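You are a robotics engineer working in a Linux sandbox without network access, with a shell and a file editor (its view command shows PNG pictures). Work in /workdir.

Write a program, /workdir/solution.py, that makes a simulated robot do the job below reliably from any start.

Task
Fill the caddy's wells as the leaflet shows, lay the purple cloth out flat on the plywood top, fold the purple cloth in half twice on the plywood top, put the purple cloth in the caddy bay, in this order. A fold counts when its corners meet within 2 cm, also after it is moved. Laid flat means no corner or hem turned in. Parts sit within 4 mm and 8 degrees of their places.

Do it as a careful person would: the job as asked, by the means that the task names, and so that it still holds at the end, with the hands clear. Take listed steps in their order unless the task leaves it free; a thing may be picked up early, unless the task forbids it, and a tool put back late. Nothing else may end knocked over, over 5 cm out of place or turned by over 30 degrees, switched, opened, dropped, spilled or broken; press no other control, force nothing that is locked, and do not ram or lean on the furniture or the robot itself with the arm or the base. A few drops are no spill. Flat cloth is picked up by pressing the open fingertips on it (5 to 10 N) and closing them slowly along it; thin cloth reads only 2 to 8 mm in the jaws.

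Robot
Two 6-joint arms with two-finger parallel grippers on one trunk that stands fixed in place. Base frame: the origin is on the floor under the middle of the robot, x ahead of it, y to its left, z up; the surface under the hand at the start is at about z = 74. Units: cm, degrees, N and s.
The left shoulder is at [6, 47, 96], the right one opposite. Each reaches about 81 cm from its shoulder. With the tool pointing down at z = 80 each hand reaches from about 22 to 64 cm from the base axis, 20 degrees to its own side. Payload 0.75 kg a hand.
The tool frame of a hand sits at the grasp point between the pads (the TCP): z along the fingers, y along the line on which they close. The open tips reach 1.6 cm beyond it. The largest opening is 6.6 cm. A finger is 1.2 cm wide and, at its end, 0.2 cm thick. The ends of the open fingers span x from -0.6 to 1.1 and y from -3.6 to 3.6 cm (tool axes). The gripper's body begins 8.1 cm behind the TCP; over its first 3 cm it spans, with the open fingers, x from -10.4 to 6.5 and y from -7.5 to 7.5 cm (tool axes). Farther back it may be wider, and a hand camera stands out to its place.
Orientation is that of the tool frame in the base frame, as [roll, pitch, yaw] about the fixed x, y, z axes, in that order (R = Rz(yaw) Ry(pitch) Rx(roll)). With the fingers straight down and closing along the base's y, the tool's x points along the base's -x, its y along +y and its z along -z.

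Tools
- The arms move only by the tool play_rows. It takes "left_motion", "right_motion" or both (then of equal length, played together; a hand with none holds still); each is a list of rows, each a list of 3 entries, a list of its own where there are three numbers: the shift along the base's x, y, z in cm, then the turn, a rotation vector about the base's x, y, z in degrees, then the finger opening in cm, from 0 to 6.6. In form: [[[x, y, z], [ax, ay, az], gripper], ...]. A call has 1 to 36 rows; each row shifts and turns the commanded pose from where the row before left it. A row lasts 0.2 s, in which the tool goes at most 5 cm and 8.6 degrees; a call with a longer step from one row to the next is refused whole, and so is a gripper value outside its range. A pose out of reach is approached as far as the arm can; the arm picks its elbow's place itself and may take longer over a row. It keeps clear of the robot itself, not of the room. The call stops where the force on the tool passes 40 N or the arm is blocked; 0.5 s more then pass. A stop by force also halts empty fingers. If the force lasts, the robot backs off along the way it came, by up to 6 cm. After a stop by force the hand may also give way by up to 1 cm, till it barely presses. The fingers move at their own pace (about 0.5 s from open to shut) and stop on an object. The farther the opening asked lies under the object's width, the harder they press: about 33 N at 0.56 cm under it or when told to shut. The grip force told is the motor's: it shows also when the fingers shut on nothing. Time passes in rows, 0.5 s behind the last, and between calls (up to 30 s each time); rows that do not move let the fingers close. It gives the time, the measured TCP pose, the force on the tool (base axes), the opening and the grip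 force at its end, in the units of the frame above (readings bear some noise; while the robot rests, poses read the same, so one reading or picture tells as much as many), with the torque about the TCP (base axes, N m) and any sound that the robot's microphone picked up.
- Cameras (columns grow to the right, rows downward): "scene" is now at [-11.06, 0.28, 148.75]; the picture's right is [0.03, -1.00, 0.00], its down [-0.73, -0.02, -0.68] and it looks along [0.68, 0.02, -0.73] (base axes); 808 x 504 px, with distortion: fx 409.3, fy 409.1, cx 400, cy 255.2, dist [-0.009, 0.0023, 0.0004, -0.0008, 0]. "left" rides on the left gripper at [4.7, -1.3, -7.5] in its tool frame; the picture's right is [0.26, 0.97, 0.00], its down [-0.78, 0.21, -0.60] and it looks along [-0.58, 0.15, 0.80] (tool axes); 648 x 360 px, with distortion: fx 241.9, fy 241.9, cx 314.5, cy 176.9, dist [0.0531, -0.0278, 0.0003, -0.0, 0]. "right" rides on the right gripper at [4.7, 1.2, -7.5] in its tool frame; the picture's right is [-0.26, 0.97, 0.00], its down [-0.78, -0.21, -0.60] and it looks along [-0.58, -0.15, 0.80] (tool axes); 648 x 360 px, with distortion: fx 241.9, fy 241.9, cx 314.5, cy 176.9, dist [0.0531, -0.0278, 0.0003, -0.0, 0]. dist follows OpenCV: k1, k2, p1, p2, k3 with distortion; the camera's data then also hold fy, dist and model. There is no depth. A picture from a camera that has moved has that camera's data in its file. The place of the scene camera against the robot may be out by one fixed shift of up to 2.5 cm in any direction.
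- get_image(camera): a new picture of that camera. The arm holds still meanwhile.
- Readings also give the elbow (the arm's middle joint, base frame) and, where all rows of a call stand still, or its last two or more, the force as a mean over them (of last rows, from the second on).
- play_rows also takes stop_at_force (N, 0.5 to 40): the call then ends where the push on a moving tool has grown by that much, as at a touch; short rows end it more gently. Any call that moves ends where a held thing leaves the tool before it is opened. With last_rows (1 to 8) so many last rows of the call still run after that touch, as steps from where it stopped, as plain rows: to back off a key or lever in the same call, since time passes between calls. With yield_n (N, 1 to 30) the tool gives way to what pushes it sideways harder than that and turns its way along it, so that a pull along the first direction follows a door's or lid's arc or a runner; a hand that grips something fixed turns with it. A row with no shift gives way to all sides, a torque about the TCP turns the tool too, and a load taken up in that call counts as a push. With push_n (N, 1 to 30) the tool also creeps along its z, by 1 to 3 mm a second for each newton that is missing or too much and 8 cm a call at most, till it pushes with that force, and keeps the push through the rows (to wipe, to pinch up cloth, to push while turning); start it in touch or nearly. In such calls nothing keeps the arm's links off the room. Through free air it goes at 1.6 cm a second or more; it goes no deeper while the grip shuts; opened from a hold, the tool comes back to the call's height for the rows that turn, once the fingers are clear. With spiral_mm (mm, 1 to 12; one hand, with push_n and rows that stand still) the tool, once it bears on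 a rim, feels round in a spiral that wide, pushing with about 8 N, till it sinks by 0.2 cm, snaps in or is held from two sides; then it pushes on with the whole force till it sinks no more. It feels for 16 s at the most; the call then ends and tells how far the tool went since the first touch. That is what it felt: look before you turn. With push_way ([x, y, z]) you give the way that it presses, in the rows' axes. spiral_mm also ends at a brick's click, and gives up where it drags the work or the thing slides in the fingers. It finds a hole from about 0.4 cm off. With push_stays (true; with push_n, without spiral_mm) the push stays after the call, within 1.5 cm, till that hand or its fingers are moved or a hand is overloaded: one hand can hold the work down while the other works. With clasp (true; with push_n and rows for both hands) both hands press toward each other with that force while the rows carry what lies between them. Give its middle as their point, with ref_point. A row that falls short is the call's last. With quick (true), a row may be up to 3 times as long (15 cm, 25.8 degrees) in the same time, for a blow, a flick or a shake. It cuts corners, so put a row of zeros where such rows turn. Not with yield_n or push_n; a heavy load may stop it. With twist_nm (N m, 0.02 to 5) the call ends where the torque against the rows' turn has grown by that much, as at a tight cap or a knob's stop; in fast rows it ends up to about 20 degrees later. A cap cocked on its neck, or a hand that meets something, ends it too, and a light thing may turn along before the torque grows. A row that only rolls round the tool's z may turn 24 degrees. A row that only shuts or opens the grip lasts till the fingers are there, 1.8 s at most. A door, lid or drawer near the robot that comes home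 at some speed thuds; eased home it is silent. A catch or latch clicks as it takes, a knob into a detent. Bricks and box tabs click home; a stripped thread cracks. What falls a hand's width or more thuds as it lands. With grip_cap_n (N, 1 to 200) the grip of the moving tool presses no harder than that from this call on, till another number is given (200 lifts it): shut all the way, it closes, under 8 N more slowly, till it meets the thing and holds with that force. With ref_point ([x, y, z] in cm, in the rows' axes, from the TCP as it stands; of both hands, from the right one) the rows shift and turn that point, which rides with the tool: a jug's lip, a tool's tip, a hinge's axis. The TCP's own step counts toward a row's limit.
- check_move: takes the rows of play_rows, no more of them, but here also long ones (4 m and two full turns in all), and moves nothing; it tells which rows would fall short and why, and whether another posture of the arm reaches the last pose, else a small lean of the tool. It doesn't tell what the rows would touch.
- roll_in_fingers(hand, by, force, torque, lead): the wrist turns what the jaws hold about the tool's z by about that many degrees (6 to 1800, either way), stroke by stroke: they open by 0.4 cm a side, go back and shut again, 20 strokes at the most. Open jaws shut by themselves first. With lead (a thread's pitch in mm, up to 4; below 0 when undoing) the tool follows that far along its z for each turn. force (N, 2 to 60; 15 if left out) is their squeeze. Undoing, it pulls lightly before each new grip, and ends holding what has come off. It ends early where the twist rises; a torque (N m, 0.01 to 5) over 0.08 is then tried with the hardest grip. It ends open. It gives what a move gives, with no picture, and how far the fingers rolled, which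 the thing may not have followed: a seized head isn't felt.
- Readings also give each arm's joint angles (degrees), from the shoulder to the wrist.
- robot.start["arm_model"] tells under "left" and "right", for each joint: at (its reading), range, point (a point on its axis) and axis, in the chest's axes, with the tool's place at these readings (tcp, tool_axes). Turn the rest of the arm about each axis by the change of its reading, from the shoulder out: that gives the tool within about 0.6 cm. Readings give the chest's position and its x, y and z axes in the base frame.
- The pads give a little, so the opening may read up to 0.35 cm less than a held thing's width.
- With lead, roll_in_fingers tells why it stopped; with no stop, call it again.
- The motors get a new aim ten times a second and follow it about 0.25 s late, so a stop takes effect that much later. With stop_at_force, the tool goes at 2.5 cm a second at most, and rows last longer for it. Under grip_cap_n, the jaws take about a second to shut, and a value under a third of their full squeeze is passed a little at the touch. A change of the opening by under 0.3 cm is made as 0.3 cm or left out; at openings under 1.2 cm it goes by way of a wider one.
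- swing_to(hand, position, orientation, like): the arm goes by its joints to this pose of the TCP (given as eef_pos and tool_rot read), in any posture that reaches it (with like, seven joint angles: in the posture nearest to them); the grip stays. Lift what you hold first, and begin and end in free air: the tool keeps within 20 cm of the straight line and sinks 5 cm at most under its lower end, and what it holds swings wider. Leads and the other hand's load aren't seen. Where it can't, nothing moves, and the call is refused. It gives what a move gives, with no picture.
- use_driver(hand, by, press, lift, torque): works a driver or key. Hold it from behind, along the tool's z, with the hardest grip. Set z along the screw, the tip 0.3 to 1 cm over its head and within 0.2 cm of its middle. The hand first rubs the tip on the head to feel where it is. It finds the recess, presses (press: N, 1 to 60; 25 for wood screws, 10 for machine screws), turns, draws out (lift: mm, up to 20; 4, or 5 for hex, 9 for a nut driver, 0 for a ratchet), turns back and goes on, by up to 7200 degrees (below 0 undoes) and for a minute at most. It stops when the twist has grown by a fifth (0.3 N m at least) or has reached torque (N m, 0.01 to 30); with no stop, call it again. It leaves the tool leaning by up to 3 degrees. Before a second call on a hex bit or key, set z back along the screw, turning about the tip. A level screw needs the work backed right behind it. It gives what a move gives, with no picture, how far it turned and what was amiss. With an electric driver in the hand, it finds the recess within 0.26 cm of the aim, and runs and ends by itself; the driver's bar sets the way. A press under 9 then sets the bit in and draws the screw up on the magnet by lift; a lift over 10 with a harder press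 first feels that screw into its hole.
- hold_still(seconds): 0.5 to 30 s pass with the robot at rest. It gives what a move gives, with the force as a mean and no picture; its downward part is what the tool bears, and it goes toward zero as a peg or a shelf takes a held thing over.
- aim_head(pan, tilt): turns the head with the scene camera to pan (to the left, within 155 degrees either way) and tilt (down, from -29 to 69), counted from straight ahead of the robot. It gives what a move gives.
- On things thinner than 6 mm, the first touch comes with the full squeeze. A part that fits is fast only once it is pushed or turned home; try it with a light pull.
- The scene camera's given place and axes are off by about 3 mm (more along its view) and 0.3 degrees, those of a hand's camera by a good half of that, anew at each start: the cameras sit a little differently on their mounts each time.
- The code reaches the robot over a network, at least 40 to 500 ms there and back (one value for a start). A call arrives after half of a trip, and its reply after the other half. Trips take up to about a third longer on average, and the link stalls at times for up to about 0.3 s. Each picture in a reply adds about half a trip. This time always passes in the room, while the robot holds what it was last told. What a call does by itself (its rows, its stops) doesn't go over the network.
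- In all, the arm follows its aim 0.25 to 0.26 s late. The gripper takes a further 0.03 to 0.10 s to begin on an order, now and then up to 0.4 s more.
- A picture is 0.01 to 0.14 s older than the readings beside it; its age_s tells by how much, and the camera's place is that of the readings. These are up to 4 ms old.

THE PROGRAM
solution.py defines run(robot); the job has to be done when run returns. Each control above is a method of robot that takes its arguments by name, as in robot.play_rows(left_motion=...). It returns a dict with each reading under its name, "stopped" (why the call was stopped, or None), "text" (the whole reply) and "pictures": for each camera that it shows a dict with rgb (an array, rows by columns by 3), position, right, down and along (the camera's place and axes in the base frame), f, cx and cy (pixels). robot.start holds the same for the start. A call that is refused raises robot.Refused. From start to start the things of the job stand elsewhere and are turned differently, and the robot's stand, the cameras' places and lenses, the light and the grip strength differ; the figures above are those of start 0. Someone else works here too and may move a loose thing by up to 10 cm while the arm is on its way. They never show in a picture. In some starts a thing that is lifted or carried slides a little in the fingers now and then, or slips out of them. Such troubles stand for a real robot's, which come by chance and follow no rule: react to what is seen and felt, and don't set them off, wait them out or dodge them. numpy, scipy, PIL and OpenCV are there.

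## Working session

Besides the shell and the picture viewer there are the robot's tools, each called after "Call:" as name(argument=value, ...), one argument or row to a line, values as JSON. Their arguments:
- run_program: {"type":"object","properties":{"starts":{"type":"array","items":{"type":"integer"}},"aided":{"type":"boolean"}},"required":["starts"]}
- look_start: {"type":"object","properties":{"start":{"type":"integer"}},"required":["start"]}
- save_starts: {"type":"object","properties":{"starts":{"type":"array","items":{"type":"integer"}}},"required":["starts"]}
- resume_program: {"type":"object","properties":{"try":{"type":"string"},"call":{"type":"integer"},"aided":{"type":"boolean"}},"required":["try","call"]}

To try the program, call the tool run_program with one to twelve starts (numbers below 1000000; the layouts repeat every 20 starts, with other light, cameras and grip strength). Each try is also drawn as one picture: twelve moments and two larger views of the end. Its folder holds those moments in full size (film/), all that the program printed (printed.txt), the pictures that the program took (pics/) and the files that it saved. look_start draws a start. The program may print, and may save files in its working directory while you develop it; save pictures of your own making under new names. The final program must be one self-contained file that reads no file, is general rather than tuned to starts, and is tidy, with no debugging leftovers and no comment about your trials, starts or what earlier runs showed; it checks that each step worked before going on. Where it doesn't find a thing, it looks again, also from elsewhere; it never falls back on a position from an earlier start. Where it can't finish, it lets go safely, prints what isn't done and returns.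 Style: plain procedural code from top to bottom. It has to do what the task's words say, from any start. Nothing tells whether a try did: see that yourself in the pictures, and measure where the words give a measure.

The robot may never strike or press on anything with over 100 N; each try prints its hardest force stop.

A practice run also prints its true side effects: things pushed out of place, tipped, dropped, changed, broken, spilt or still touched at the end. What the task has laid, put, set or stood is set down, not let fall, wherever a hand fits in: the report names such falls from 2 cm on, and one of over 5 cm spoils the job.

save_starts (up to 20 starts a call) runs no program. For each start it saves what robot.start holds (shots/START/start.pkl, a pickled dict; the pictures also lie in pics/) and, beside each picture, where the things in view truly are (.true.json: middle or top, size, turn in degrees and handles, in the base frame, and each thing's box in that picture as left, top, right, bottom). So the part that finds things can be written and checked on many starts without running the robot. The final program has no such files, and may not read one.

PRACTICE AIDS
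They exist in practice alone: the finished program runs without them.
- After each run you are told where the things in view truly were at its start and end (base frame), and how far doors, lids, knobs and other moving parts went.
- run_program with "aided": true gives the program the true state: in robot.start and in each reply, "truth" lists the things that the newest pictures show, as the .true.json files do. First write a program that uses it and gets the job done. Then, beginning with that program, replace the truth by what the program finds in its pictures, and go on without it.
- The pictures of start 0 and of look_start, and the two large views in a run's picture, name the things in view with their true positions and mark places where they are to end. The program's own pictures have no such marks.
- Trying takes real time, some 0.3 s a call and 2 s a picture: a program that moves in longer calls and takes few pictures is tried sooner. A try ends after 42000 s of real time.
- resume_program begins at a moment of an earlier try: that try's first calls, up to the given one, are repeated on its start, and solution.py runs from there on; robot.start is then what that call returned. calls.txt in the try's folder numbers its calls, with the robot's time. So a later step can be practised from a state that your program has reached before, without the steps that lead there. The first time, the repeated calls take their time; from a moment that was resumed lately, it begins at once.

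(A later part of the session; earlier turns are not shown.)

```bash
cd /workdir && cat src/fill.py src/grasp.py
```

```text
# -------------------------------------------------------- filling the wells

LEAFLET_STEPS = (("tin", "blue", "green"), ("red", "teal"), ("white", "orange"))
SURVEY_VIEWS = (((30.0, -22.0, 106.0), -20), ((30.0, -55.0, 106.0), 25))
PART_GRIP, WELL_DEPTH = 32, CADDY_HEIGHT - BAY_FLOOR
NUDGES = np.array([(0, 0), (0, 0), (0.22, 0), (-0.22, 0), (0, 0.2), (0, -0.2)])


def survey(job, known=None):
    """Look over the top with the right hand and the head, and find the caddy and all parts that are not seated.

    A part that isn't where it was known to be gets a closer look."""
    cams = []
    for pos, azimuth in SURVEY_VIEWS:
        cross_to(job, "right", (np.array(pos), tool_rot(azimuth, 4)), FULL_OPEN, rest=1)
        cams.append(hand_look(job, "right"))
    cams.append(scene_look(job))
    track_caddy(job, cams[-1])
    search_parts(job, cams, [name for name in PARTS if name not in job["seated"]])
    for name, pose in list(job["loose"].items()):
        if np.linalg.norm((pose[0] - well_pose(job, name)[0])[:2]) < 2.5 and check_well(job, name):
            continue
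        job["loose"][name] = pose
        as_known = known is None or (name in known and is_upright(known[name]) and np.linalg.norm(known[name][0] - pose[0]) < 1.5)
        if not (as_known and is_upright(pose)):
            spot = at_height(middle_of_part(name, pose), job["table"] - 2)
            close = [look_down_at(job, spot, (0, 10, 20, 30, 40), swings) for swings in ((-60, -40, -20, 0), (60, 40, 20, 0))]
            job["loose"][name] = recognise_part(job, name, cams, close)
    note("survey", {name: part_error(job, name, *pose) for name, pose in job["loose"].items()})  # DEV


def with_parts_hidden(job, cam, caddy, load=None):
    """The camera with what the parts cover marked as hidden, if the caddy stands there."""
    hidden = cam["hidden"].copy() if "hidden" in cam else np.zeros(cam["rgb"].shape[:2], np.uint8)
    held = {load[0]: load_pose(job, load)} if load else {}
    for name, pose in (part_poses(dict(job, caddy=caddy)) | held).items():
        blot_part(hidden, cam, name, *pose, 4 if "hand" in cam else 1)
    return dict(cam, hidden=hidden)


def track_caddy(job, cam):
    """Follow the caddy in a scene picture, wherever it has been pushed to. Gives whether it was seen."""
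    def fit_from(caddy, reaches=(3, 2, 2)):
        return fit_caddy(with_parts_hidden(job, cam, caddy), caddy, [1e-3] * 6 + [1, 1, 3], reaches)

    _, caddy, _, count, share = fit_from(job["caddy"])
    if share < 0.65 or count < 80:
        rough = [job["caddy"]] + [search_caddy(cam, job["table"], stretch) for stretch in ((-6, 20), (-20, 3))]
        starts = [shifted_caddy(place, change) for place in rough for change in lattice((-1.5, 1.5), (-1.5, 1.5), (-8, 0, 8))]
        best = max((fit_from(fit_from(start, (6, 5, 4, 3))[1]) for start in starts), key=lambda fit: fit[3] * fit[4])
        if best[3] * best[4] > 1.2 * count * share:
            _, caddy, _, count, share = best
    note("track caddy", caddy["pos"] - job["caddy"]["pos"], caddy["yaw"], count, share)
    seen = count >= 80 and share > 0.55
    if seen and (np.linalg.norm(caddy["pos"] - job["caddy"]["pos"]) > 0.5 or abs(caddy["yaw"] - job["caddy"]["yaw"]) > 1.5):
        job["caddy"] = caddy
    return seen


def sight_caddy(job, cam, load=None):
    """Follow the caddy in a hand's picture. Gives the camera as it stands against the caddy, or None if that isn't seen."""
    def fit_from(caddy):
        return fit_caddy(with_parts_hidden(job, cam, caddy, load), caddy, [0.15] * 2 + [0.25] + [0.35] * 3 + [0.4, 0.4, 1.0])

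    starts = (job["caddy"], nudged_caddy(with_parts_hidden(job, cam, job["caddy"], load), job["caddy"], 1.4, 2.2))
    fits = [fit_from(start) for start in starts]
    fitted, caddy, _, count, share = fits[int(fits[1][3] * fits[1][4] > 1.15 * fits[0][3] * fits[0][4])]
    note("sight", [(f[3], round(f[4], 2)) for f in fits], "caddy moved", caddy["pos"] - job["caddy"]["pos"], caddy["yaw"], "cam", fitted["pos"] - cam["pos"])
    if count < 35 or share < 0.55:
        return None
    job["caddy"] = caddy
    return fitted


def in_view(cam, name, pos, rot):
    """Whether most of a part at this pose would show in the picture."""
    corners = pos + np.vstack([piece_corners(piece) for piece in PARTS[name]]) @ rot.T
    return np.mean(visible(cam, project(cam, corners)) & ((corners - cam["pos"]) @ cam["axes"][2] > 4)) > 0.85


def neighbours_in_place(job, cam, name):
    """Check the loose parts round this one against the picture; False if one of them is not where it was."""
    for other, pose in list(job["loose"].items()):
        near = other != name and np.linalg.norm(pose[0] - job["loose"][name][0]) < 16
        if near and in_view(behind_others(job, cam, other, pose[0]), other, *pose):
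            found = refine_part(job, cam, other, *pose, 1.2)
            if found is None and colour_shares(colour_classes(cam), cam, other, *pose)[1] < 0.5:
                return False
            job["loose"][other] = found or pose
    return True


def look_down_at(job, pos, tilts, swings=(0, -25, 25)):
    """The right hand's picture of a part that stands at pos, taken from over all parts at the first of these tilts that is in reach."""
    tools = [tool_rot(heading(pos - SHOULDER["right"]) + swing, tilt) for tilt in tilts for swing in swings]
    views = [viewing_pose(job, "right", pos + 5 * UP, distance, tool) for distance in (21, 24, 27) for tool in tools]
    cross_to(job, "right", max(views, key=lambda view: min(0, joint_margin(joints_at(job, "right", *view)))
                               + min(0, view[0][2] - job["table"] - CARRY_HEIGHT - 2) + min(0, view[0][0] - 24)), FULL_OPEN, rest=1)
    return hand_look(job, "right")


def checked_plan(job, name):
    """A plan for the part, or None; if the hand is to come too low to see how the part is turned, it looks from above first."""
    plan, pose = plan_transfer(job, name), job["loose"][name]
    if plan and part_symmetry(name) and is_upright(pose) and grasp_pose(pose, plan["grasp"])[1][2, 2] > -0.75:
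        pose = refine_part(job, look_down_at(job, pose[0], (10, 20, 30)), name, *pose, 1.8)
        if pose is None:
            return None
        job["loose"][name] = pose
        plan = plan_transfer(job, name)
    return plan


def approach_part(job, name):
    """Plan a grasp and bring the open hand just short of it, checking the part's place on the way. Gives the plan."""
    for _ in range(3):
        plan = checked_plan(job, name)
        if plan is None:
            return None
        before = job["loose"][name]
        tool = grasp_pose(before, plan["grasp"])
        hover = hover_distance(job, tool, tool[0][2] - 1.6)
        cross_to(job, "right", backed(tool, hover), FULL_OPEN, rest=1)
        cam = hand_look(job, "right")
        pose = refine_part(job, cam, name, *before, 1.8)
        if pose is None or not neighbours_in_place(job, cam, name):
            return None
        job["loose"][name] = pose
        if np.linalg.norm(pose[0] - before[0]) < 1.0 and np.linalg.norm(vec_rot(pose[1] @ before[1].T)) < 10:
            break
    plan["width"] = grasp_width(name, plan["grasp"][0], plan["grasp"][2])
    opening = min(plan["width"] + 2 * PICK_SLACK, FULL_OPEN)
    tool = grasp_pose(pose, plan["grasp"])
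    short = next((d for d in np.arange(1.0, hover, 0.5)
                  if part_distance(name, *pose, backed(tool, d)[0] + tool[1] @ TIP) > 0.8), hover)
    for _ in range(3):
        arrive(job, {"right": backed(tool, short)}, 0.3, 2, grips={"right": opening}, step=3.0)
        pose = refine_part(job, hand_look(job, "right"), name, *pose, 0.7)
        if pose is None:
            withdraw(job, "right", [backed(tool, hover)])
            return None
        job["loose"][name] = pose
        tool = grasp_pose(pose, plan["grasp"])
        if np.linalg.norm((tool_pose(job, "right")[0] - backed(tool, short)[0]) @ tool[1][:, :2]) < 0.35:
            break
    note("approached", name, part_error(job, name, *pose))  # DEV
    return plan


def take_part(job, name, plan):
    """Close the fingers on the part and lift it. Gives the load: the part's name and its pose in the tool's axes."""
    pose = job["loose"][name]
    tool = grasp_pose(pose, plan["grasp"])
    stopped = move(job, "right", [tool], step=1.3, rest=2)
    pos, rot = tool_pose(job, "right")
    note("at grasp", (pos - tool[0]) @ tool[1], job["right"]["force"])
    if not stopped and np.linalg.norm(pos - tool[0]) > 0.35:
        resync(job, ["right"], 0.7)
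        move(job, "right", [tool], rest=2)
        pos, rot = tool_pose(job, "right")
        note("at grasp", (pos - tool[0]) @ tool[1], job["right"]["force"])
    if not stopped and np.linalg.norm(pos - tool[0]) < 0.9:
        set_grip(job, "right", 0.0, 2, grip_cap_n=PART_GRIP)
        note("closed", job["right"]["opening"], plan["width"])
        if -0.6 < job["right"]["opening"] - plan["width"] < 0.35:
            held = grasp_pose((np.zeros(3), np.eye(3)), plan["grasp"])
            load = (name, -held[1].T @ held[0] + (tool[0] - pos) @ rot * [1, 0, 1], held[1].T)
            del job["loose"][name]
            withdraw(job, "right", [raised(tool, 3), raised(tool, CARRY_HEIGHT)], step=3.0)
            return load
        set_grip(job, "right", min(plan["width"] + 2 * PICK_SLACK, FULL_OPEN))
    withdraw(job, "right", [backed(tool, hover_distance(job, tool, tool[0][2] - 1.6))])
    return None


def carrying_pose(load, pose):
    """The tool's pose at which the load has this pose."""
    rot = pose[1] @ load[2].T
    return pose[0] - rot @ load[1], rot


def load_pose(job, load):
    pos, rot = tool_pose(job, "right")
    return pos + rot @ load[1], rot @ load[2]


def measure_load(job, cam, load, knocked=False):
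    """The load's pose in the fingers. It is taken to have slid, or swung after a knock, only where the picture clearly says so."""
    name, foot, axes = load
    pos, rot = tool_pose(job, "right")
    ahead = unit(np.cross([0, 1, 0], axes[:, 2]))
    frame = np.stack([ahead, np.cross(axes[:, 2], ahead), axes[:, 2]], 1)
    own = dict(cam, pos=((cam["pos"] - pos) @ rot - foot) @ frame, axes=cam["axes"] @ rot @ frame)
    pivot = float((PAD - foot) @ axes[:, 2])
    spin = 3.0 if part_symmetry(name) and pivot > PARTS[name][0][2] and axes[2, 2] < -0.9 else 0.3

    def fit_from(slip, swing, doubt):
        spread = [0.13 * doubt, 0.1, 0.18 * doubt, 0.2, 5.0 if swing else 0.25, spin]
        return fit_part(own, name, np.zeros(3), frame.T @ axes, spread, (7, 4, 3, 2), pivot, [0, 0, slip, 0, swing, 0])

    fit = fit_from(0, 0, 1)
    if fit[3] < 0.75:
        other = max((fit_from(slip, swing, 2.5) for slip in (-1.3, -0.9, -0.5, 0, 0.5) for swing in (0, -12, -5, 5, 12)[:1 + 4 * knocked]),
                    key=lambda found: found[3] - 0.006 * np.linalg.norm(vec_rot(found[1] @ axes.T @ frame)))
        note("load slipped?", fit[2:], other[2:], other[0], vec_rot(other[1] @ axes.T @ frame))
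        fit = other if other[3] > max(fit[3] + 0.16, 0.6) and other[2] > fit[2] else fit
    note("load", name, fit[0], vec_rot(fit[1] @ axes.T @ frame), fit[2:], part_error(job, name, pos + rot @ (foot + frame @ fit[0]), rot @ frame @ fit[1]))
    return (name, foot + frame @ fit[0], frame @ fit[1]) if fit[2] >= 20 and fit[3] > 0.45 else load


def blended(old, new, apart):
    """The mean of two sightings of a pose, or the new one if they are too far apart to be of the same."""
    if np.linalg.norm((new[0] - old[0])[:2]) > apart or abs(new[0][2] - old[0][2]) > 2 * apart:
        return new
    return (old[0] + new[0]) / 2, rot_vec(vec_rot(new[1] @ old[1].T) / 2) @ old[1]


def still_held(job, plan):
    return abs(job["right"]["opening"] - plan["width"]) < 0.7


def well_in_view(job, cam, load, plan):
    """The pose that the load is to have in its well, as the arm has to aim for it; None if the caddy isn't seen."""
    fitted = sight_caddy(job, cam, load)
    if fitted is None:
        return None
    pos, rot = well_pose(job, load[0])
    turn = cam["axes"].T @ fitted["axes"]
    rim = cam["pos"] + turn @ (pos + WELL_DEPTH * UP - fitted["pos"])
    return rim - WELL_DEPTH * UP, rot_z(heading(turn @ rot[:, 0]) + plan["turn"])


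def carry_to(job, load, goal):
    """Carry the load high up to where the camera has goal in view."""
    above = raised(carrying_pose(load, goal), CARRY_HEIGHT + job["table"] - goal[0][2])
    back = above[1][:, 2] * [1, 1, 0] / above[1][2, 2] * CARRY_HEIGHT
    views = [(above[0] + share * back, above[1]) for share in (1.0, 0.7, 0.4, 0.0)]
    cross_to(job, "right", max(views, key=lambda view: min(0, joint_margin(joints_at(job, "right", *view)))), load=load, rest=2)
    resync(job, ["right"])


def sink(job, poses):
    """Lower the hand through these poses. Gives by how much it has stayed above the last."""
    move(job, "right", poses, step=0.7, rest=2)
    return tool_pose(job, "right")[0][2] - poses[-1][0][2]


def insert_part(job, load, plan, goal):
    """Bring the load over its well, line it up by the camera and lower it in, feeling round for the well if it is stopped.

    Gives whether it is in, and the load."""
    def tool_at(height):
        return carrying_pose(load, (goal[0] + aside + height * UP, goal[1]))

    across = unit(carrying_pose(load, goal)[1][:, 1] * [1, 1, 0])
    inward = unit((SHOULDER["right"] - goal[0]) * [1, 1, 0])
    aside, misses = 0.05 * inward, 0
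    way = [tool_at(CARRY_HEIGHT - BAY_FLOOR)]
    for _ in range(len(NUDGES) + 3):
        entry = tool_at(WELL_DEPTH + 1.0)
        move(job, "right", way + [run_up(job, "right", entry, raised(entry, -2))], step=3.0)
        move(job, "right", [entry], step=1.1, rest=2)
        if not still_held(job, plan):
            break
        cam = hand_look(job, "right")
        resync(job, ["right"])
        load = (load[0], *blended(load[1:], measure_load(job, cam, load, misses > 0)[1:], 0.15))
        goal = blended(goal, well_in_view(job, cam, load, plan) or goal, 0.25)
        pos, rot = load_pose(job, load)
        miss, skew = pos - goal[0] - aside - WELL_DEPTH * UP, vec_rot(rot @ goal[1].T)
        note("entry", miss, skew, "true", well_error(job, load[0]))
        way = []
        if np.linalg.norm(miss[:2]) > 0.35 or miss[2] < 0.45 or np.linalg.norm(skew[:3 if part_symmetry(load[0]) else 2]) > 2:
            continue
        above = sink(job, [tool_at(WELL_DEPTH + 0.35), tool_at(WELL_DEPTH - 0.75)])
        note("in by 0.8?", above, job["right"]["force"], "true", well_error(job, load[0]))
        if 0.2 < above < 0.5:
            above = sink(job, [tool_at(WELL_DEPTH - 1.3)]) - 0.2
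            note("in by 1.3?", above, job["right"]["force"], "true", well_error(job, load[0]))
        if above < 0.45 and still_held(job, plan):
            above = sink(job, [tool_at(0.1)])
            note("down?", above, job["right"]["force"], "true", well_error(job, load[0]))
            if above < 0.7:
                return True, load
        way, misses = [tool_at(WELL_DEPTH + 1.6)], misses + 1
        if misses == len(NUDGES):
            break
        aside = 0.05 * inward + NUDGES[misses] @ np.array([np.cross(UP, across), across])
    withdraw(job, "right", [tool_at(CARRY_HEIGHT - BAY_FLOOR)])
    return False, load


def set_down(job, load, goal):
    """Set the load down on the top or in the bay."""
    tool = carrying_pose(load, goal)
    move(job, "right", [raised(tool, CARRY_HEIGHT + job["table"] - goal[0][2]), raised(tool, 2.0)], step=3.0, rest=2)
    resync(job, ["right"])
    sink(job, [raised(carrying_pose(measure_load(job, hand_look(job, "right"), load), goal), -0.25)])


def release_part(job, plan):
    """Open the fingers a little and draw back along them."""
    set_grip(job, "right", min(plan["width"] + 2 * PLACE_SLACK, FULL_OPEN))
    tool = aimed_pose(job, "right")
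    hover = hover_distance(job, tool, tool[0][2] - 1.6)
    withdraw(job, "right", [backed(tool, 0.3 * hover), backed(tool, hover)])


def is_seated(job, cam, name):
    """Whether the picture shows the part upright and down in its well."""
    fitted = sight_caddy(job, cam) or cam
    pos, rot = well_pose(job, name)
    cam = behind_others(job, dict(cam, pos=fitted["pos"], axes=fitted["axes"]), name, pos)
    count, share = fit_part(cam, name, pos, rot, [0.15, 0.15, 0.25, 1, 1, 1], (5, 3, 2), 1.5, above=pos[2] + WELL_DEPTH + 0.4)[2:]
    note("seated?", name, count, share, "true", well_error(job, name))
    return count >= 15 and share > 0.62


def check_well(job, name):
    """Look at a part's well from close by, and count the part as seated if it is."""
    job["loose"].pop(name, None)
    job["seated"].add(name)
    if not is_seated(job, look_down_at(job, well_pose(job, name)[0], (25, 35, 45)), name):
        job["seated"].discard(name)
    return name in job["seated"]


def transfer_part(job, name):
    """One go at a part: into its well, or to a rest in the bay for a better grasp. False if things were not as expected."""
    plan = approach_part(job, name)
    origin = job["loose"].get(name)
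    load = plan and take_part(job, name, plan)
    if not load:
        return False
    goal = None
    for _ in range(0 if plan["rest"] else 2):
        pos, rot = well_pose(job, name)
        carry_to(job, load, (pos, rot @ rot_z(plan["turn"])))
        if not still_held(job, plan):
            break
        cam = hand_look(job, "right")
        load = measure_load(job, cam, load, not is_upright(origin))
        goal = well_in_view(job, cam, load, plan)
        if goal is None and track_caddy(job, scene_look(job)) and np.linalg.norm(well_pose(job, name)[0] - pos) < 0.5:
            goal = (pos, rot @ rot_z(plan["turn"]))
        if goal:
            break
    inserted, load = insert_part(job, load, plan, goal) if goal else (False, load)
    if inserted:
        job["seated"].add(name)
        release_part(job, plan)
        return is_seated(job, hand_look(job, "right"), name) or check_well(job, name)
    goal = plan["rest"] or origin
    if still_held(job, plan):
        carry_to(job, load, goal)
    if not still_held(job, plan):
        set_grip(job, "right", FULL_OPEN)
        return False
    set_down(job, measure_load(job, hand_look(job, "right"), load, not (plan["rest"] and is_upright(origin))), goal)
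    release_part(job, plan)
    job["loose"][name] = goal
    return plan["rest"] is not None


def fill_wells(job):
    """Put the parts into their wells in the leaflet's order, coming back to any that others have stood in the way of."""
    survey(job)
    for name in [name for step in LEAFLET_STEPS + (PARTS,) for name in 2 * tuple(step)]:
        for _ in range(3):
            if name in job["seated"]:
                break
            if job["time"] > DEV_LIMIT: return False  # DEV
            if name not in job["loose"] or not transfer_part(job, name):
                survey(job, {other: pose for other, pose in job["loose"].items() if other != name})
    return len(job["seated"]) == len(PARTS)


# --------------------------------------------------------- planning a grasp

# A grasp is the pads' height over the part's foot, the tool's tilt and azimuth in the part's axes, and how far it stays back.
PAD = np.array([0.45, 0.0, 0.5])
AZIMUTHS, TILTS = range(0, 360, 15), (-16, -8, 0, 8, 16, 24, 32, 39, 46, 53, 60)
SIDE_TILTS = (-135, -120, -105, -90, -75, -60, -45, 45, 60, 75, 90, 105, 120, 135)
CARRY_HEIGHT, PICK_SLACK, PLACE_SLACK, REGRASP_COST, WORST_COST = 13.4, 0.9, 0.6, 4.0, 130
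BAY_SPOTS = ((-5.5, 0.0), (-3.0, 3.5), (-8.0, -3.5))


def grasp_choices(name, pose, from_side=False):
    """The values that a grasp's four entries may have.

    To be stood up, a part is held low, high on its body or by its cap; to be laid down, at its middle."""
    body, length = PARTS[name][0][2], PARTS[name][-1][2]
    low = max(CADDY_HEIGHT - BAY_FLOOR + 1.45, length - 4.8)
    cap = length - (0.3 if part_symmetry(name) else 0.55)
    heights = [low] + [body - 1.0] * (body - 1.0 > low + 0.5) + [cap] * (cap > body or length < 5)
    back = 0.0 if is_upright(pose) else max(0.0, 1.75 - min(PARTS[name][0][0]) / 2)
    return ([0.45 * length], SIDE_TILTS, AZIMUTHS, [back]) if from_side else (heights, TILTS, AZIMUTHS, [back])


def grasp_width(name, height, azimuth):
    """The part's width between the pads; None where they would not meet its faces squarely."""
    size = next(piece[0] for piece in PARTS[name] if height < piece[2])
    return size[0] if len(size) == 1 else None if azimuth % 90 else size[azimuth % 180 == 0]


def grasp_pose(pose, grasp):
    """The tool's pose for a grasp of a part that has this pose."""
    rot = pose[1] @ tool_rot(grasp[2], grasp[1])
    return pose[0] + pose[1][:, 2] * grasp[0] - rot @ (PAD + [0, 0, grasp[3]]), rot


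def hover_distance(job, pose, lowest):
    """How far the tool has to draw back along its axis for a thing at the height lowest to clear the parts."""
    return min(20.0, (job["table"] + CARRY_HEIGHT - lowest) / max(-pose[1][2, 2], 0.3))


def grasp_costs(job, name, pose, choices, slack, any_turn=False):
    """What each of these grasps of the part costs at this pose; inf where it can't be done."""
    costs = np.full([len(values) for values in choices], np.inf)
    for index, grasp in zip(np.ndindex(costs.shape), itertools.product(*choices)):
        width = grasp_width(name, grasp[0], 90 if any_turn else grasp[2])
        tool = grasp_pose(pose, grasp)
        if width is None or tool[1][2, 2] > -0.45:
            continue
        q = joints_at(job, "right", *tool)
        margin = joint_margin(q)
        if margin < -2.5:
            continue
        hover = hover_distance(job, tool, tool[0][2] - 1.6)
        points = hand_points(min(width + 2 * slack, FULL_OPEN)) @ tool[1].T
        path = np.array([backed(tool, share * hover)[0] for share in (0, 0.15, 0.33, 0.6, 1)] + [tool[0] + h * UP for h in (3, 7, 12)])
        ground = ground_clearance(job, tool[0] + points)
        own = ground if any_turn else part_distance(name, *pose, path[:3, None] + points).min(0)
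        fingers, body = np.split(np.minimum(ground, own), [-len(BODY_POINTS)])
        if min(fingers.min(), body.min() - 0.3) < 0.05:
            continue
        around = clearance(job, path[:, None] + points, name).min()
        above = min(joint_margin(joints_at(job, "right", *high)) for high in (backed(tool, hover), raised(tool, CARRY_HEIGHT)))
        lean = math.degrees(math.acos(min(1.0, -tool[1][2, 2])))
        posture = 0.02 * lean + 0.006 * abs(q[5]) + 0.5 * max(0, 4 - margin) + 0.25 * max(0, -above)
        swing = 4 * (1 - pose[1][2, 2]) * max(0, abs(grasp[0] - 0.47 * PARTS[name][-1][2]) - 1.3)
        costs[index] = (posture + swing + 10 * max(0, 0.3 - fingers.min()) + 3 * max(0, 1.3 - body.min())
                        + 8 * max(0, 1.2 - around) ** 2 + 100 * max(0, 0.15 - around))
    return costs


def seating_costs(job, name, choices):
    """The grasp costs at the part's well, with a liking for low grasps, a good view of the foot and a squared part."""
    height, tilt = np.meshgrid(*choices, indexing="ij")[:2]
    return (grasp_costs(job, name, well_pose(job, name), choices, PLACE_SLACK) + 0.05 * np.maximum(0, 14 - tilt)
            + 0.4 * height + 5.0 * (part_symmetry(name) > 0) * (height > PARTS[name][0][2]))


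def cheapest(choices, costs):
    index = np.unravel_index(np.argmin(costs), costs.shape)
    return float(costs[index]), tuple(values[k] for values, k in zip(choices, index))


def cheapest_transfer(name, choices, here, there):
    """The best grasp that suits both places, and by how much the part ends up turned about its axis."""
    return min((*cheapest(choices, here + np.roll(there, -turn // 15, 2)), turn) for turn in range(0, 360, part_symmetry(name) or 15))


def free_in_bay(job, name, room):
    spots = [caddy_point(job["caddy"], *spot, BAY_FLOOR) for spot in BAY_SPOTS]
    return [spot for spot in spots if all(np.linalg.norm((middle_of_part(other, pose) - spot)[:2]) > room
                                          for other, pose in job["loose"].items() if other != name)]


def plan_standing(job, name, pose):
    """How to take the part from this pose into its well, or to a rest in the bay where it stands ready for a better grasp."""
    choices = grasp_choices(name, pose)
    pick, seat = grasp_costs(job, name, pose, choices, PICK_SLACK), seating_costs(job, name, choices)
    cost, grasp, turn = cheapest_transfer(name, choices, pick, seat)
    plan = {"cost": cost, "grasp": grasp, "turn": turn, "rest": None}
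    for spot in free_in_bay(job, name, 7):
        if plan["cost"] <= pick.min() + seat.min() + REGRASP_COST + 1.0:
            break
        stop = grasp_costs(job, name, (spot, np.eye(3)), choices, PICK_SLACK, any_turn=True)
        for turn in AZIMUTHS:
            there = np.roll(stop, -turn // 15, 2)
            cost, grasp = cheapest(choices, pick + there)
            cost += REGRASP_COST + cheapest_transfer(name, choices, there, seat)[0]
            if cost < plan["cost"]:
                plan = {"cost": cost, "grasp": grasp, "rest": (spot, rot_z(turn))}
    note("plan", name, plan["cost"], plan["grasp"], plan.get("turn"), plan["rest"] and plan["rest"][0], "least", pick.min(), seat.min())
    return plan


def plan_laying(job, name, pose):
    """How to take a fallen part from the side and lay it in the bay so that it can be stood up from there."""
    choices = grasp_choices(name, pose, True)
    pick = grasp_costs(job, name, pose, choices, PICK_SLACK)
    plans = []
    for spot, (offset, rot) in itertools.product(free_in_bay(job, name, 11), resting_poses(name, True, 30, 360)):
        rest = (spot + offset, rot)
        corners = rest[0] + np.vstack([piece_corners(piece) for piece in PARTS[name]]) @ rot.T
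        if bay_distance(caddy_local(job, corners) * [1, 1, 0] + 9 * UP).max() < -1:
            cost, grasp, turn = cheapest_transfer(name, choices, pick, grasp_costs(job, name, rest, choices, PICK_SLACK))
            if cost < WORST_COST:
                onward = grasp_costs(job, name, rest, grasp_choices(name, rest), PICK_SLACK).min()
                plans.append((cost + 2 * onward, {"cost": cost, "grasp": grasp, "rest": (rest[0], rot @ rot_z(turn))}))
    plans = [dict(plan, cost=plan["cost"] + REGRASP_COST + plan_standing(job, name, plan["rest"])["cost"])
             for _, plan in sorted(plans, key=lambda ranked: ranked[0])[:4]]
    note("laying", name, pick.min(), [(round(p["cost"], 1), p["grasp"], p["rest"][0].round(), round(heading(p["rest"][1][:, 2]))) for p in plans])
    return min(plans, key=lambda plan: plan["cost"], default={"cost": np.inf})


def plan_transfer(job, name):
    """The cost, the grasp and the rest (None for the well, with the part's turn there) of the part's next move; None if there is no way."""
    pose = job["loose"][name]
    plan = plan_standing(job, name, pose)
    if plan["cost"] > 35 and not is_upright(pose):
        plan = min(plan, plan_laying(job, name, pose), key=lambda choice: choice["cost"])
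    return plan if plan["cost"] < WORST_COST else None
```

```bash
cd /workdir && cut -c1-240 runs/070_start245/log.txt | grep -v "arrive\|withdrawn\|cross\|fits \|search" | awk 'NR>22 && NR<75'
```

```text
[39 71 61] STOPPED ['right'] stopped in row 7 (right hand): the held thing left the tool; the commanded pose is now the [(array([ 26.9, -33.2,  92.7]), array([-0.6,  0.4,  1.3]))]
[46 82 70] track caddy [-0.0, -0.0, 0.0] -0.27 347 0.89
[50 90 79] recognised tin [(1.71, ([0.14, -0.05, 0.18], 0, 0), 1.0), (1.71, ([0.06, -0.12, 0.23], 0, 0), 1.0), (np.float64(0.62), ([-0.01, -0.09, 0.42], 0, 0), -0.0), (0.68, ([0.17, 0.2, 1.08], 0, 0), -0.43)]
[50 90 79] survey {'blue': ([0.65, -0.4, 0.0], 0, 0), 'red': ([0.22, -0.04, 0.0], 0, 11), 'teal': ([0.02, -0.04, 0.0], 0, 0), 'green': ([-0.36, -0.05, 0.0], 0, 7), 'orange': ([0.32, -0.14, 0.0], 0, 0), 'tin': ([0.14, -0.05, 0.18], 0, 0), 'w
[50 90 81] plan tin 3.51 (4.25, 24, 120, 0.0) 285 None least 0.15 2.23
[52 94 84] refine tin [25.99, -32.1, 74.16] -0.0 121 0.81 0.11 0.87
[52 94 84] refine red [24.38, -24.03, 74.22] 93.51 99 0.88 0.54 0.91
[55 98 87] refine tin [25.99, -32.08, 74.18] 0.0 117 0.79 0.13 0.85
[55 98 87] approached tin ([0.12, -0.13, 0.18], 0, 0)
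[56 100 88] at grasp [-0.1, 0.07, 0.12] [0.7, -0.3, 4.3]
[57 101 89] closed 5.51 5.62
[59 106 95] STOPPED ['right'] stopped in row 9 (right hand): the held thing left the tool; the commanded pose is now the [(array([ 41.2, -14.9,  92.8]), array([2.7, 2. , 1.2]))]
[65 114 102] track caddy [0.0, 0.07, 0.0] -0.14 345 0.88
[69 123 111] recognised orange [(0.63, ([0.16, 0.42, 2.07], 90, 0), 1.0), (0.81, ([-1.98, 0.76, 2.09], 90, 0), 1.0), (np.float64(2.14), ([0.11, -0.06, -0.05], 90, 0), -0.0), (np.float64(2.14), ([0.01, -0.05, -0.08], 90, 0), -0.0)]
[73 133 120] recognised tin [(0.7, ([-0.2, 0.05, -0.44], 89, 0), 1.0), (0.74, ([0.17, 0.33, -0.39], 89, 0), 1.0), (np.float64(0.97), ([0.21, 0.29, -0.05], 89, 0), -0.0), (np.float64(0.99), ([0.18, -0.05, -0.09], 89, 0), -0.0)]
[73 133 120] survey {'blue': ([0.65, -0.4, 0.0], 0, 0), 'red': ([0.22, -0.04, 0.0], 0, 11), 'teal': ([0.02, -0.04, 0.0], 0, 0), 'green': ([-0.34, -0.09, 0.0], 0, 7), 'orange': ([0.11, -0.06, -0.05], 90, 0), 'tin': ([0.18, -0.05, -0.09], 89,
[73 133 121] plan tin 92.38 (4.25, 60, 0, 0.0) 0 None least 86.83 2.23
[73 133 124] plan tin 8.59 (4.05, 53, 0, 0.0) 90 None least 2.79 2.23
[73 133 124] plan tin 8.14 (4.05, 53, 15, 0.0) 75 None least 2.89 2.23
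[73 133 124] plan tin 8.86 (4.05, 53, 15, 0.0) 75 None least 2.81 2.23
[73 133 124] plan tin 8.3 (4.05, 53, 0, 0.0) 90 None least 2.91 2.23
[73 133 124] laying tin 0.3 [(13.6, (2.16, -90, 180, 0.0), array([24., -9., 77.]), 0), (13.0, (2.16, -90, 180, 0.0), array([27., -4., 77.]), -30), (13.9, (2.16, -90, 180, 0.0), array([27., -5., 77.]), 0), (13.1, (2.16, -90, 180, 0.0), array
[75 139 129] refine tin [52.49, -18.16, 76.71] 78.8 68 0.41 0.36 0.9
[80 146 135] track caddy [0.0, 0.07, 0.0] -0.14 346 0.89
[84 155 144] recognised orange [(0.67, ([0.19, 0.37, 2.07], 90, 0), 1.0), (0.83, ([-1.98, 0.73, 2.09], 90, 0), 1.0), (np.float64(2.12), ([0.08, -0.06, -0.03], 90, 0), -0.0), (np.float64(2.12), ([0.03, -0.05, -0.07], 90, 0), -0.0)]
[88 165 153] recognised tin [(0.74, ([-0.21, 0.03, -0.43], 89, 0), 1.0), (0.76, ([0.17, 0.29, -0.4], 89, 0), 1.0), (np.float64(0.98), ([0.21, 0.3, -0.04], 89, 0), -0.0), (np.float64(0.99), ([0.19, -0.07, -0.08], 89, 0), -0.0)]
[88 165 153] survey {'blue': ([0.65, -0.4, 0.0], 0, 0), 'red': ([-0.03, -0.04, 0.0], 0, 11), 'teal': ([0.02, -0.04, 0.0], 0, 0), 'green': ([1.02, -0.34, 0.0], 0, 7), 'orange': ([0.08, -0.06, -0.03], 90, 0), 'tin': ([0.19, -0.07, -0.08], 89,
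[88 165 154] plan blue 3.25 (6.3999999999999995, 16, 45, 0.0) 0 None least 0.02 2.88
[90 170 157] refine blue [33.63, -23.28, 74.18] 0.0 117 0.8 0.8 1.0
[92 172 159] refine blue [33.68, -23.32, 74.15] 0.0 128 0.85 0.77 1.0
[92 172 159] approached blue ([0.0, -0.07, 0.15], 0, 0)
[93 174 160] at grasp [-0.2, 0.06, -0.03] [-5.6, -5.2, 4.0]
[94 176 161] closed 4.36 4.48
[97 180 166] load slipped? (49, 0.532608695652174) (68, 0.7391304347826086) [0.06, 0.08, -0.42] [0.0, -0.04, 0.0]
[97 180 166] load blue [0.06, 0.08, -0.42] [0.0, -0.04, 0.0] (68, 0.7391304347826086) ([0.21, -0.01, 0.05], 1, 0)
[97 180 166] sight [(69, 0.99), (69, 0.99)] caddy moved [0.01, 0.04, 0.0] -0.1 cam [-0.0, -0.01, -0.07]
[100 184 171] load slipped? (66, 0.7333333333333333) (69, 0.7666666666666667) [-0.09, 0.08, 0.03] [0.07, -0.11, -0.0]
[100 184 171] load blue [-0.08, 0.07, 0.02] [0.08, -0.05, -0.0] (66, 0.7333333333333333) ([0.05, -0.01, 0.02], 1, 0)
[100 184 171] sight [(88, 0.93), (88, 0.93)] caddy moved [0.01, 0.03, 0.0] -0.03 cam [-0.0, -0.0, 0.02]
[100 184 171] entry [0.15, -0.03, 0.89] [0.07, 0.17, -0.18] true ([-0.01, -0.09, 3.5], 1, 0, 'caddy', [36.0, -4.9], -90.0)
[101 186 173] in by 0.8? 0.26 [0.8, 0.9, 3.0] true ([-0.11, -0.09, 2.0], 1, 0, 'caddy', [36.0, -4.9], -90.0)
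[102 188 174] in by 1.3? 0.0 [1.5, 1.6, 2.8] true ([-0.21, 0.01, 1.4], 1, 0, 'caddy', [36.0, -4.9], -90.0)
[103 189 176] down? 0.4 [1.1, 1.2, 3.4] true ([-0.21, 0.01, 0.4], 1, 0, 'caddy', [36.0, -4.9], -90.0)
[106 192 179] sight [(87, 0.97), (87, 0.97)] caddy moved [0.01, -0.04, 0.0] 0.05 cam [-0.0, 0.01, 0.01]
[106 192 179] seated? blue 99 0.86 true ([-0.11, 0.01, 0.0], 0, 0, 'caddy', [36.0, -4.9], -90.0)
[106 192 179] plan green 3.94 (4.3999999999999995, 32, 0, 0.0) 90 None least 0.52 2.45
[108 195 182] refine green [58.06, -11.82, 74.01] 65.36 109 0.92 0.79 0.96
[110 197 184] refine green [58.07, -11.87, 73.95] 69.97 105 0.88 0.78 0.96
[110 197 184] approached green ([0.09, -0.13, -0.05], 0, 2)
[111 200 185] at grasp [-0.07, 0.14, 0.05] [-15.1, -7.5, 3.9]
[112 201 187] closed 3.64 3.8
[115 205 192] load slipped? (38, 0.4691358024691358) (38, 0.4634146341463415) [-0.06, 0.16, -0.01] [0.17, -0.01, -0.08]
```

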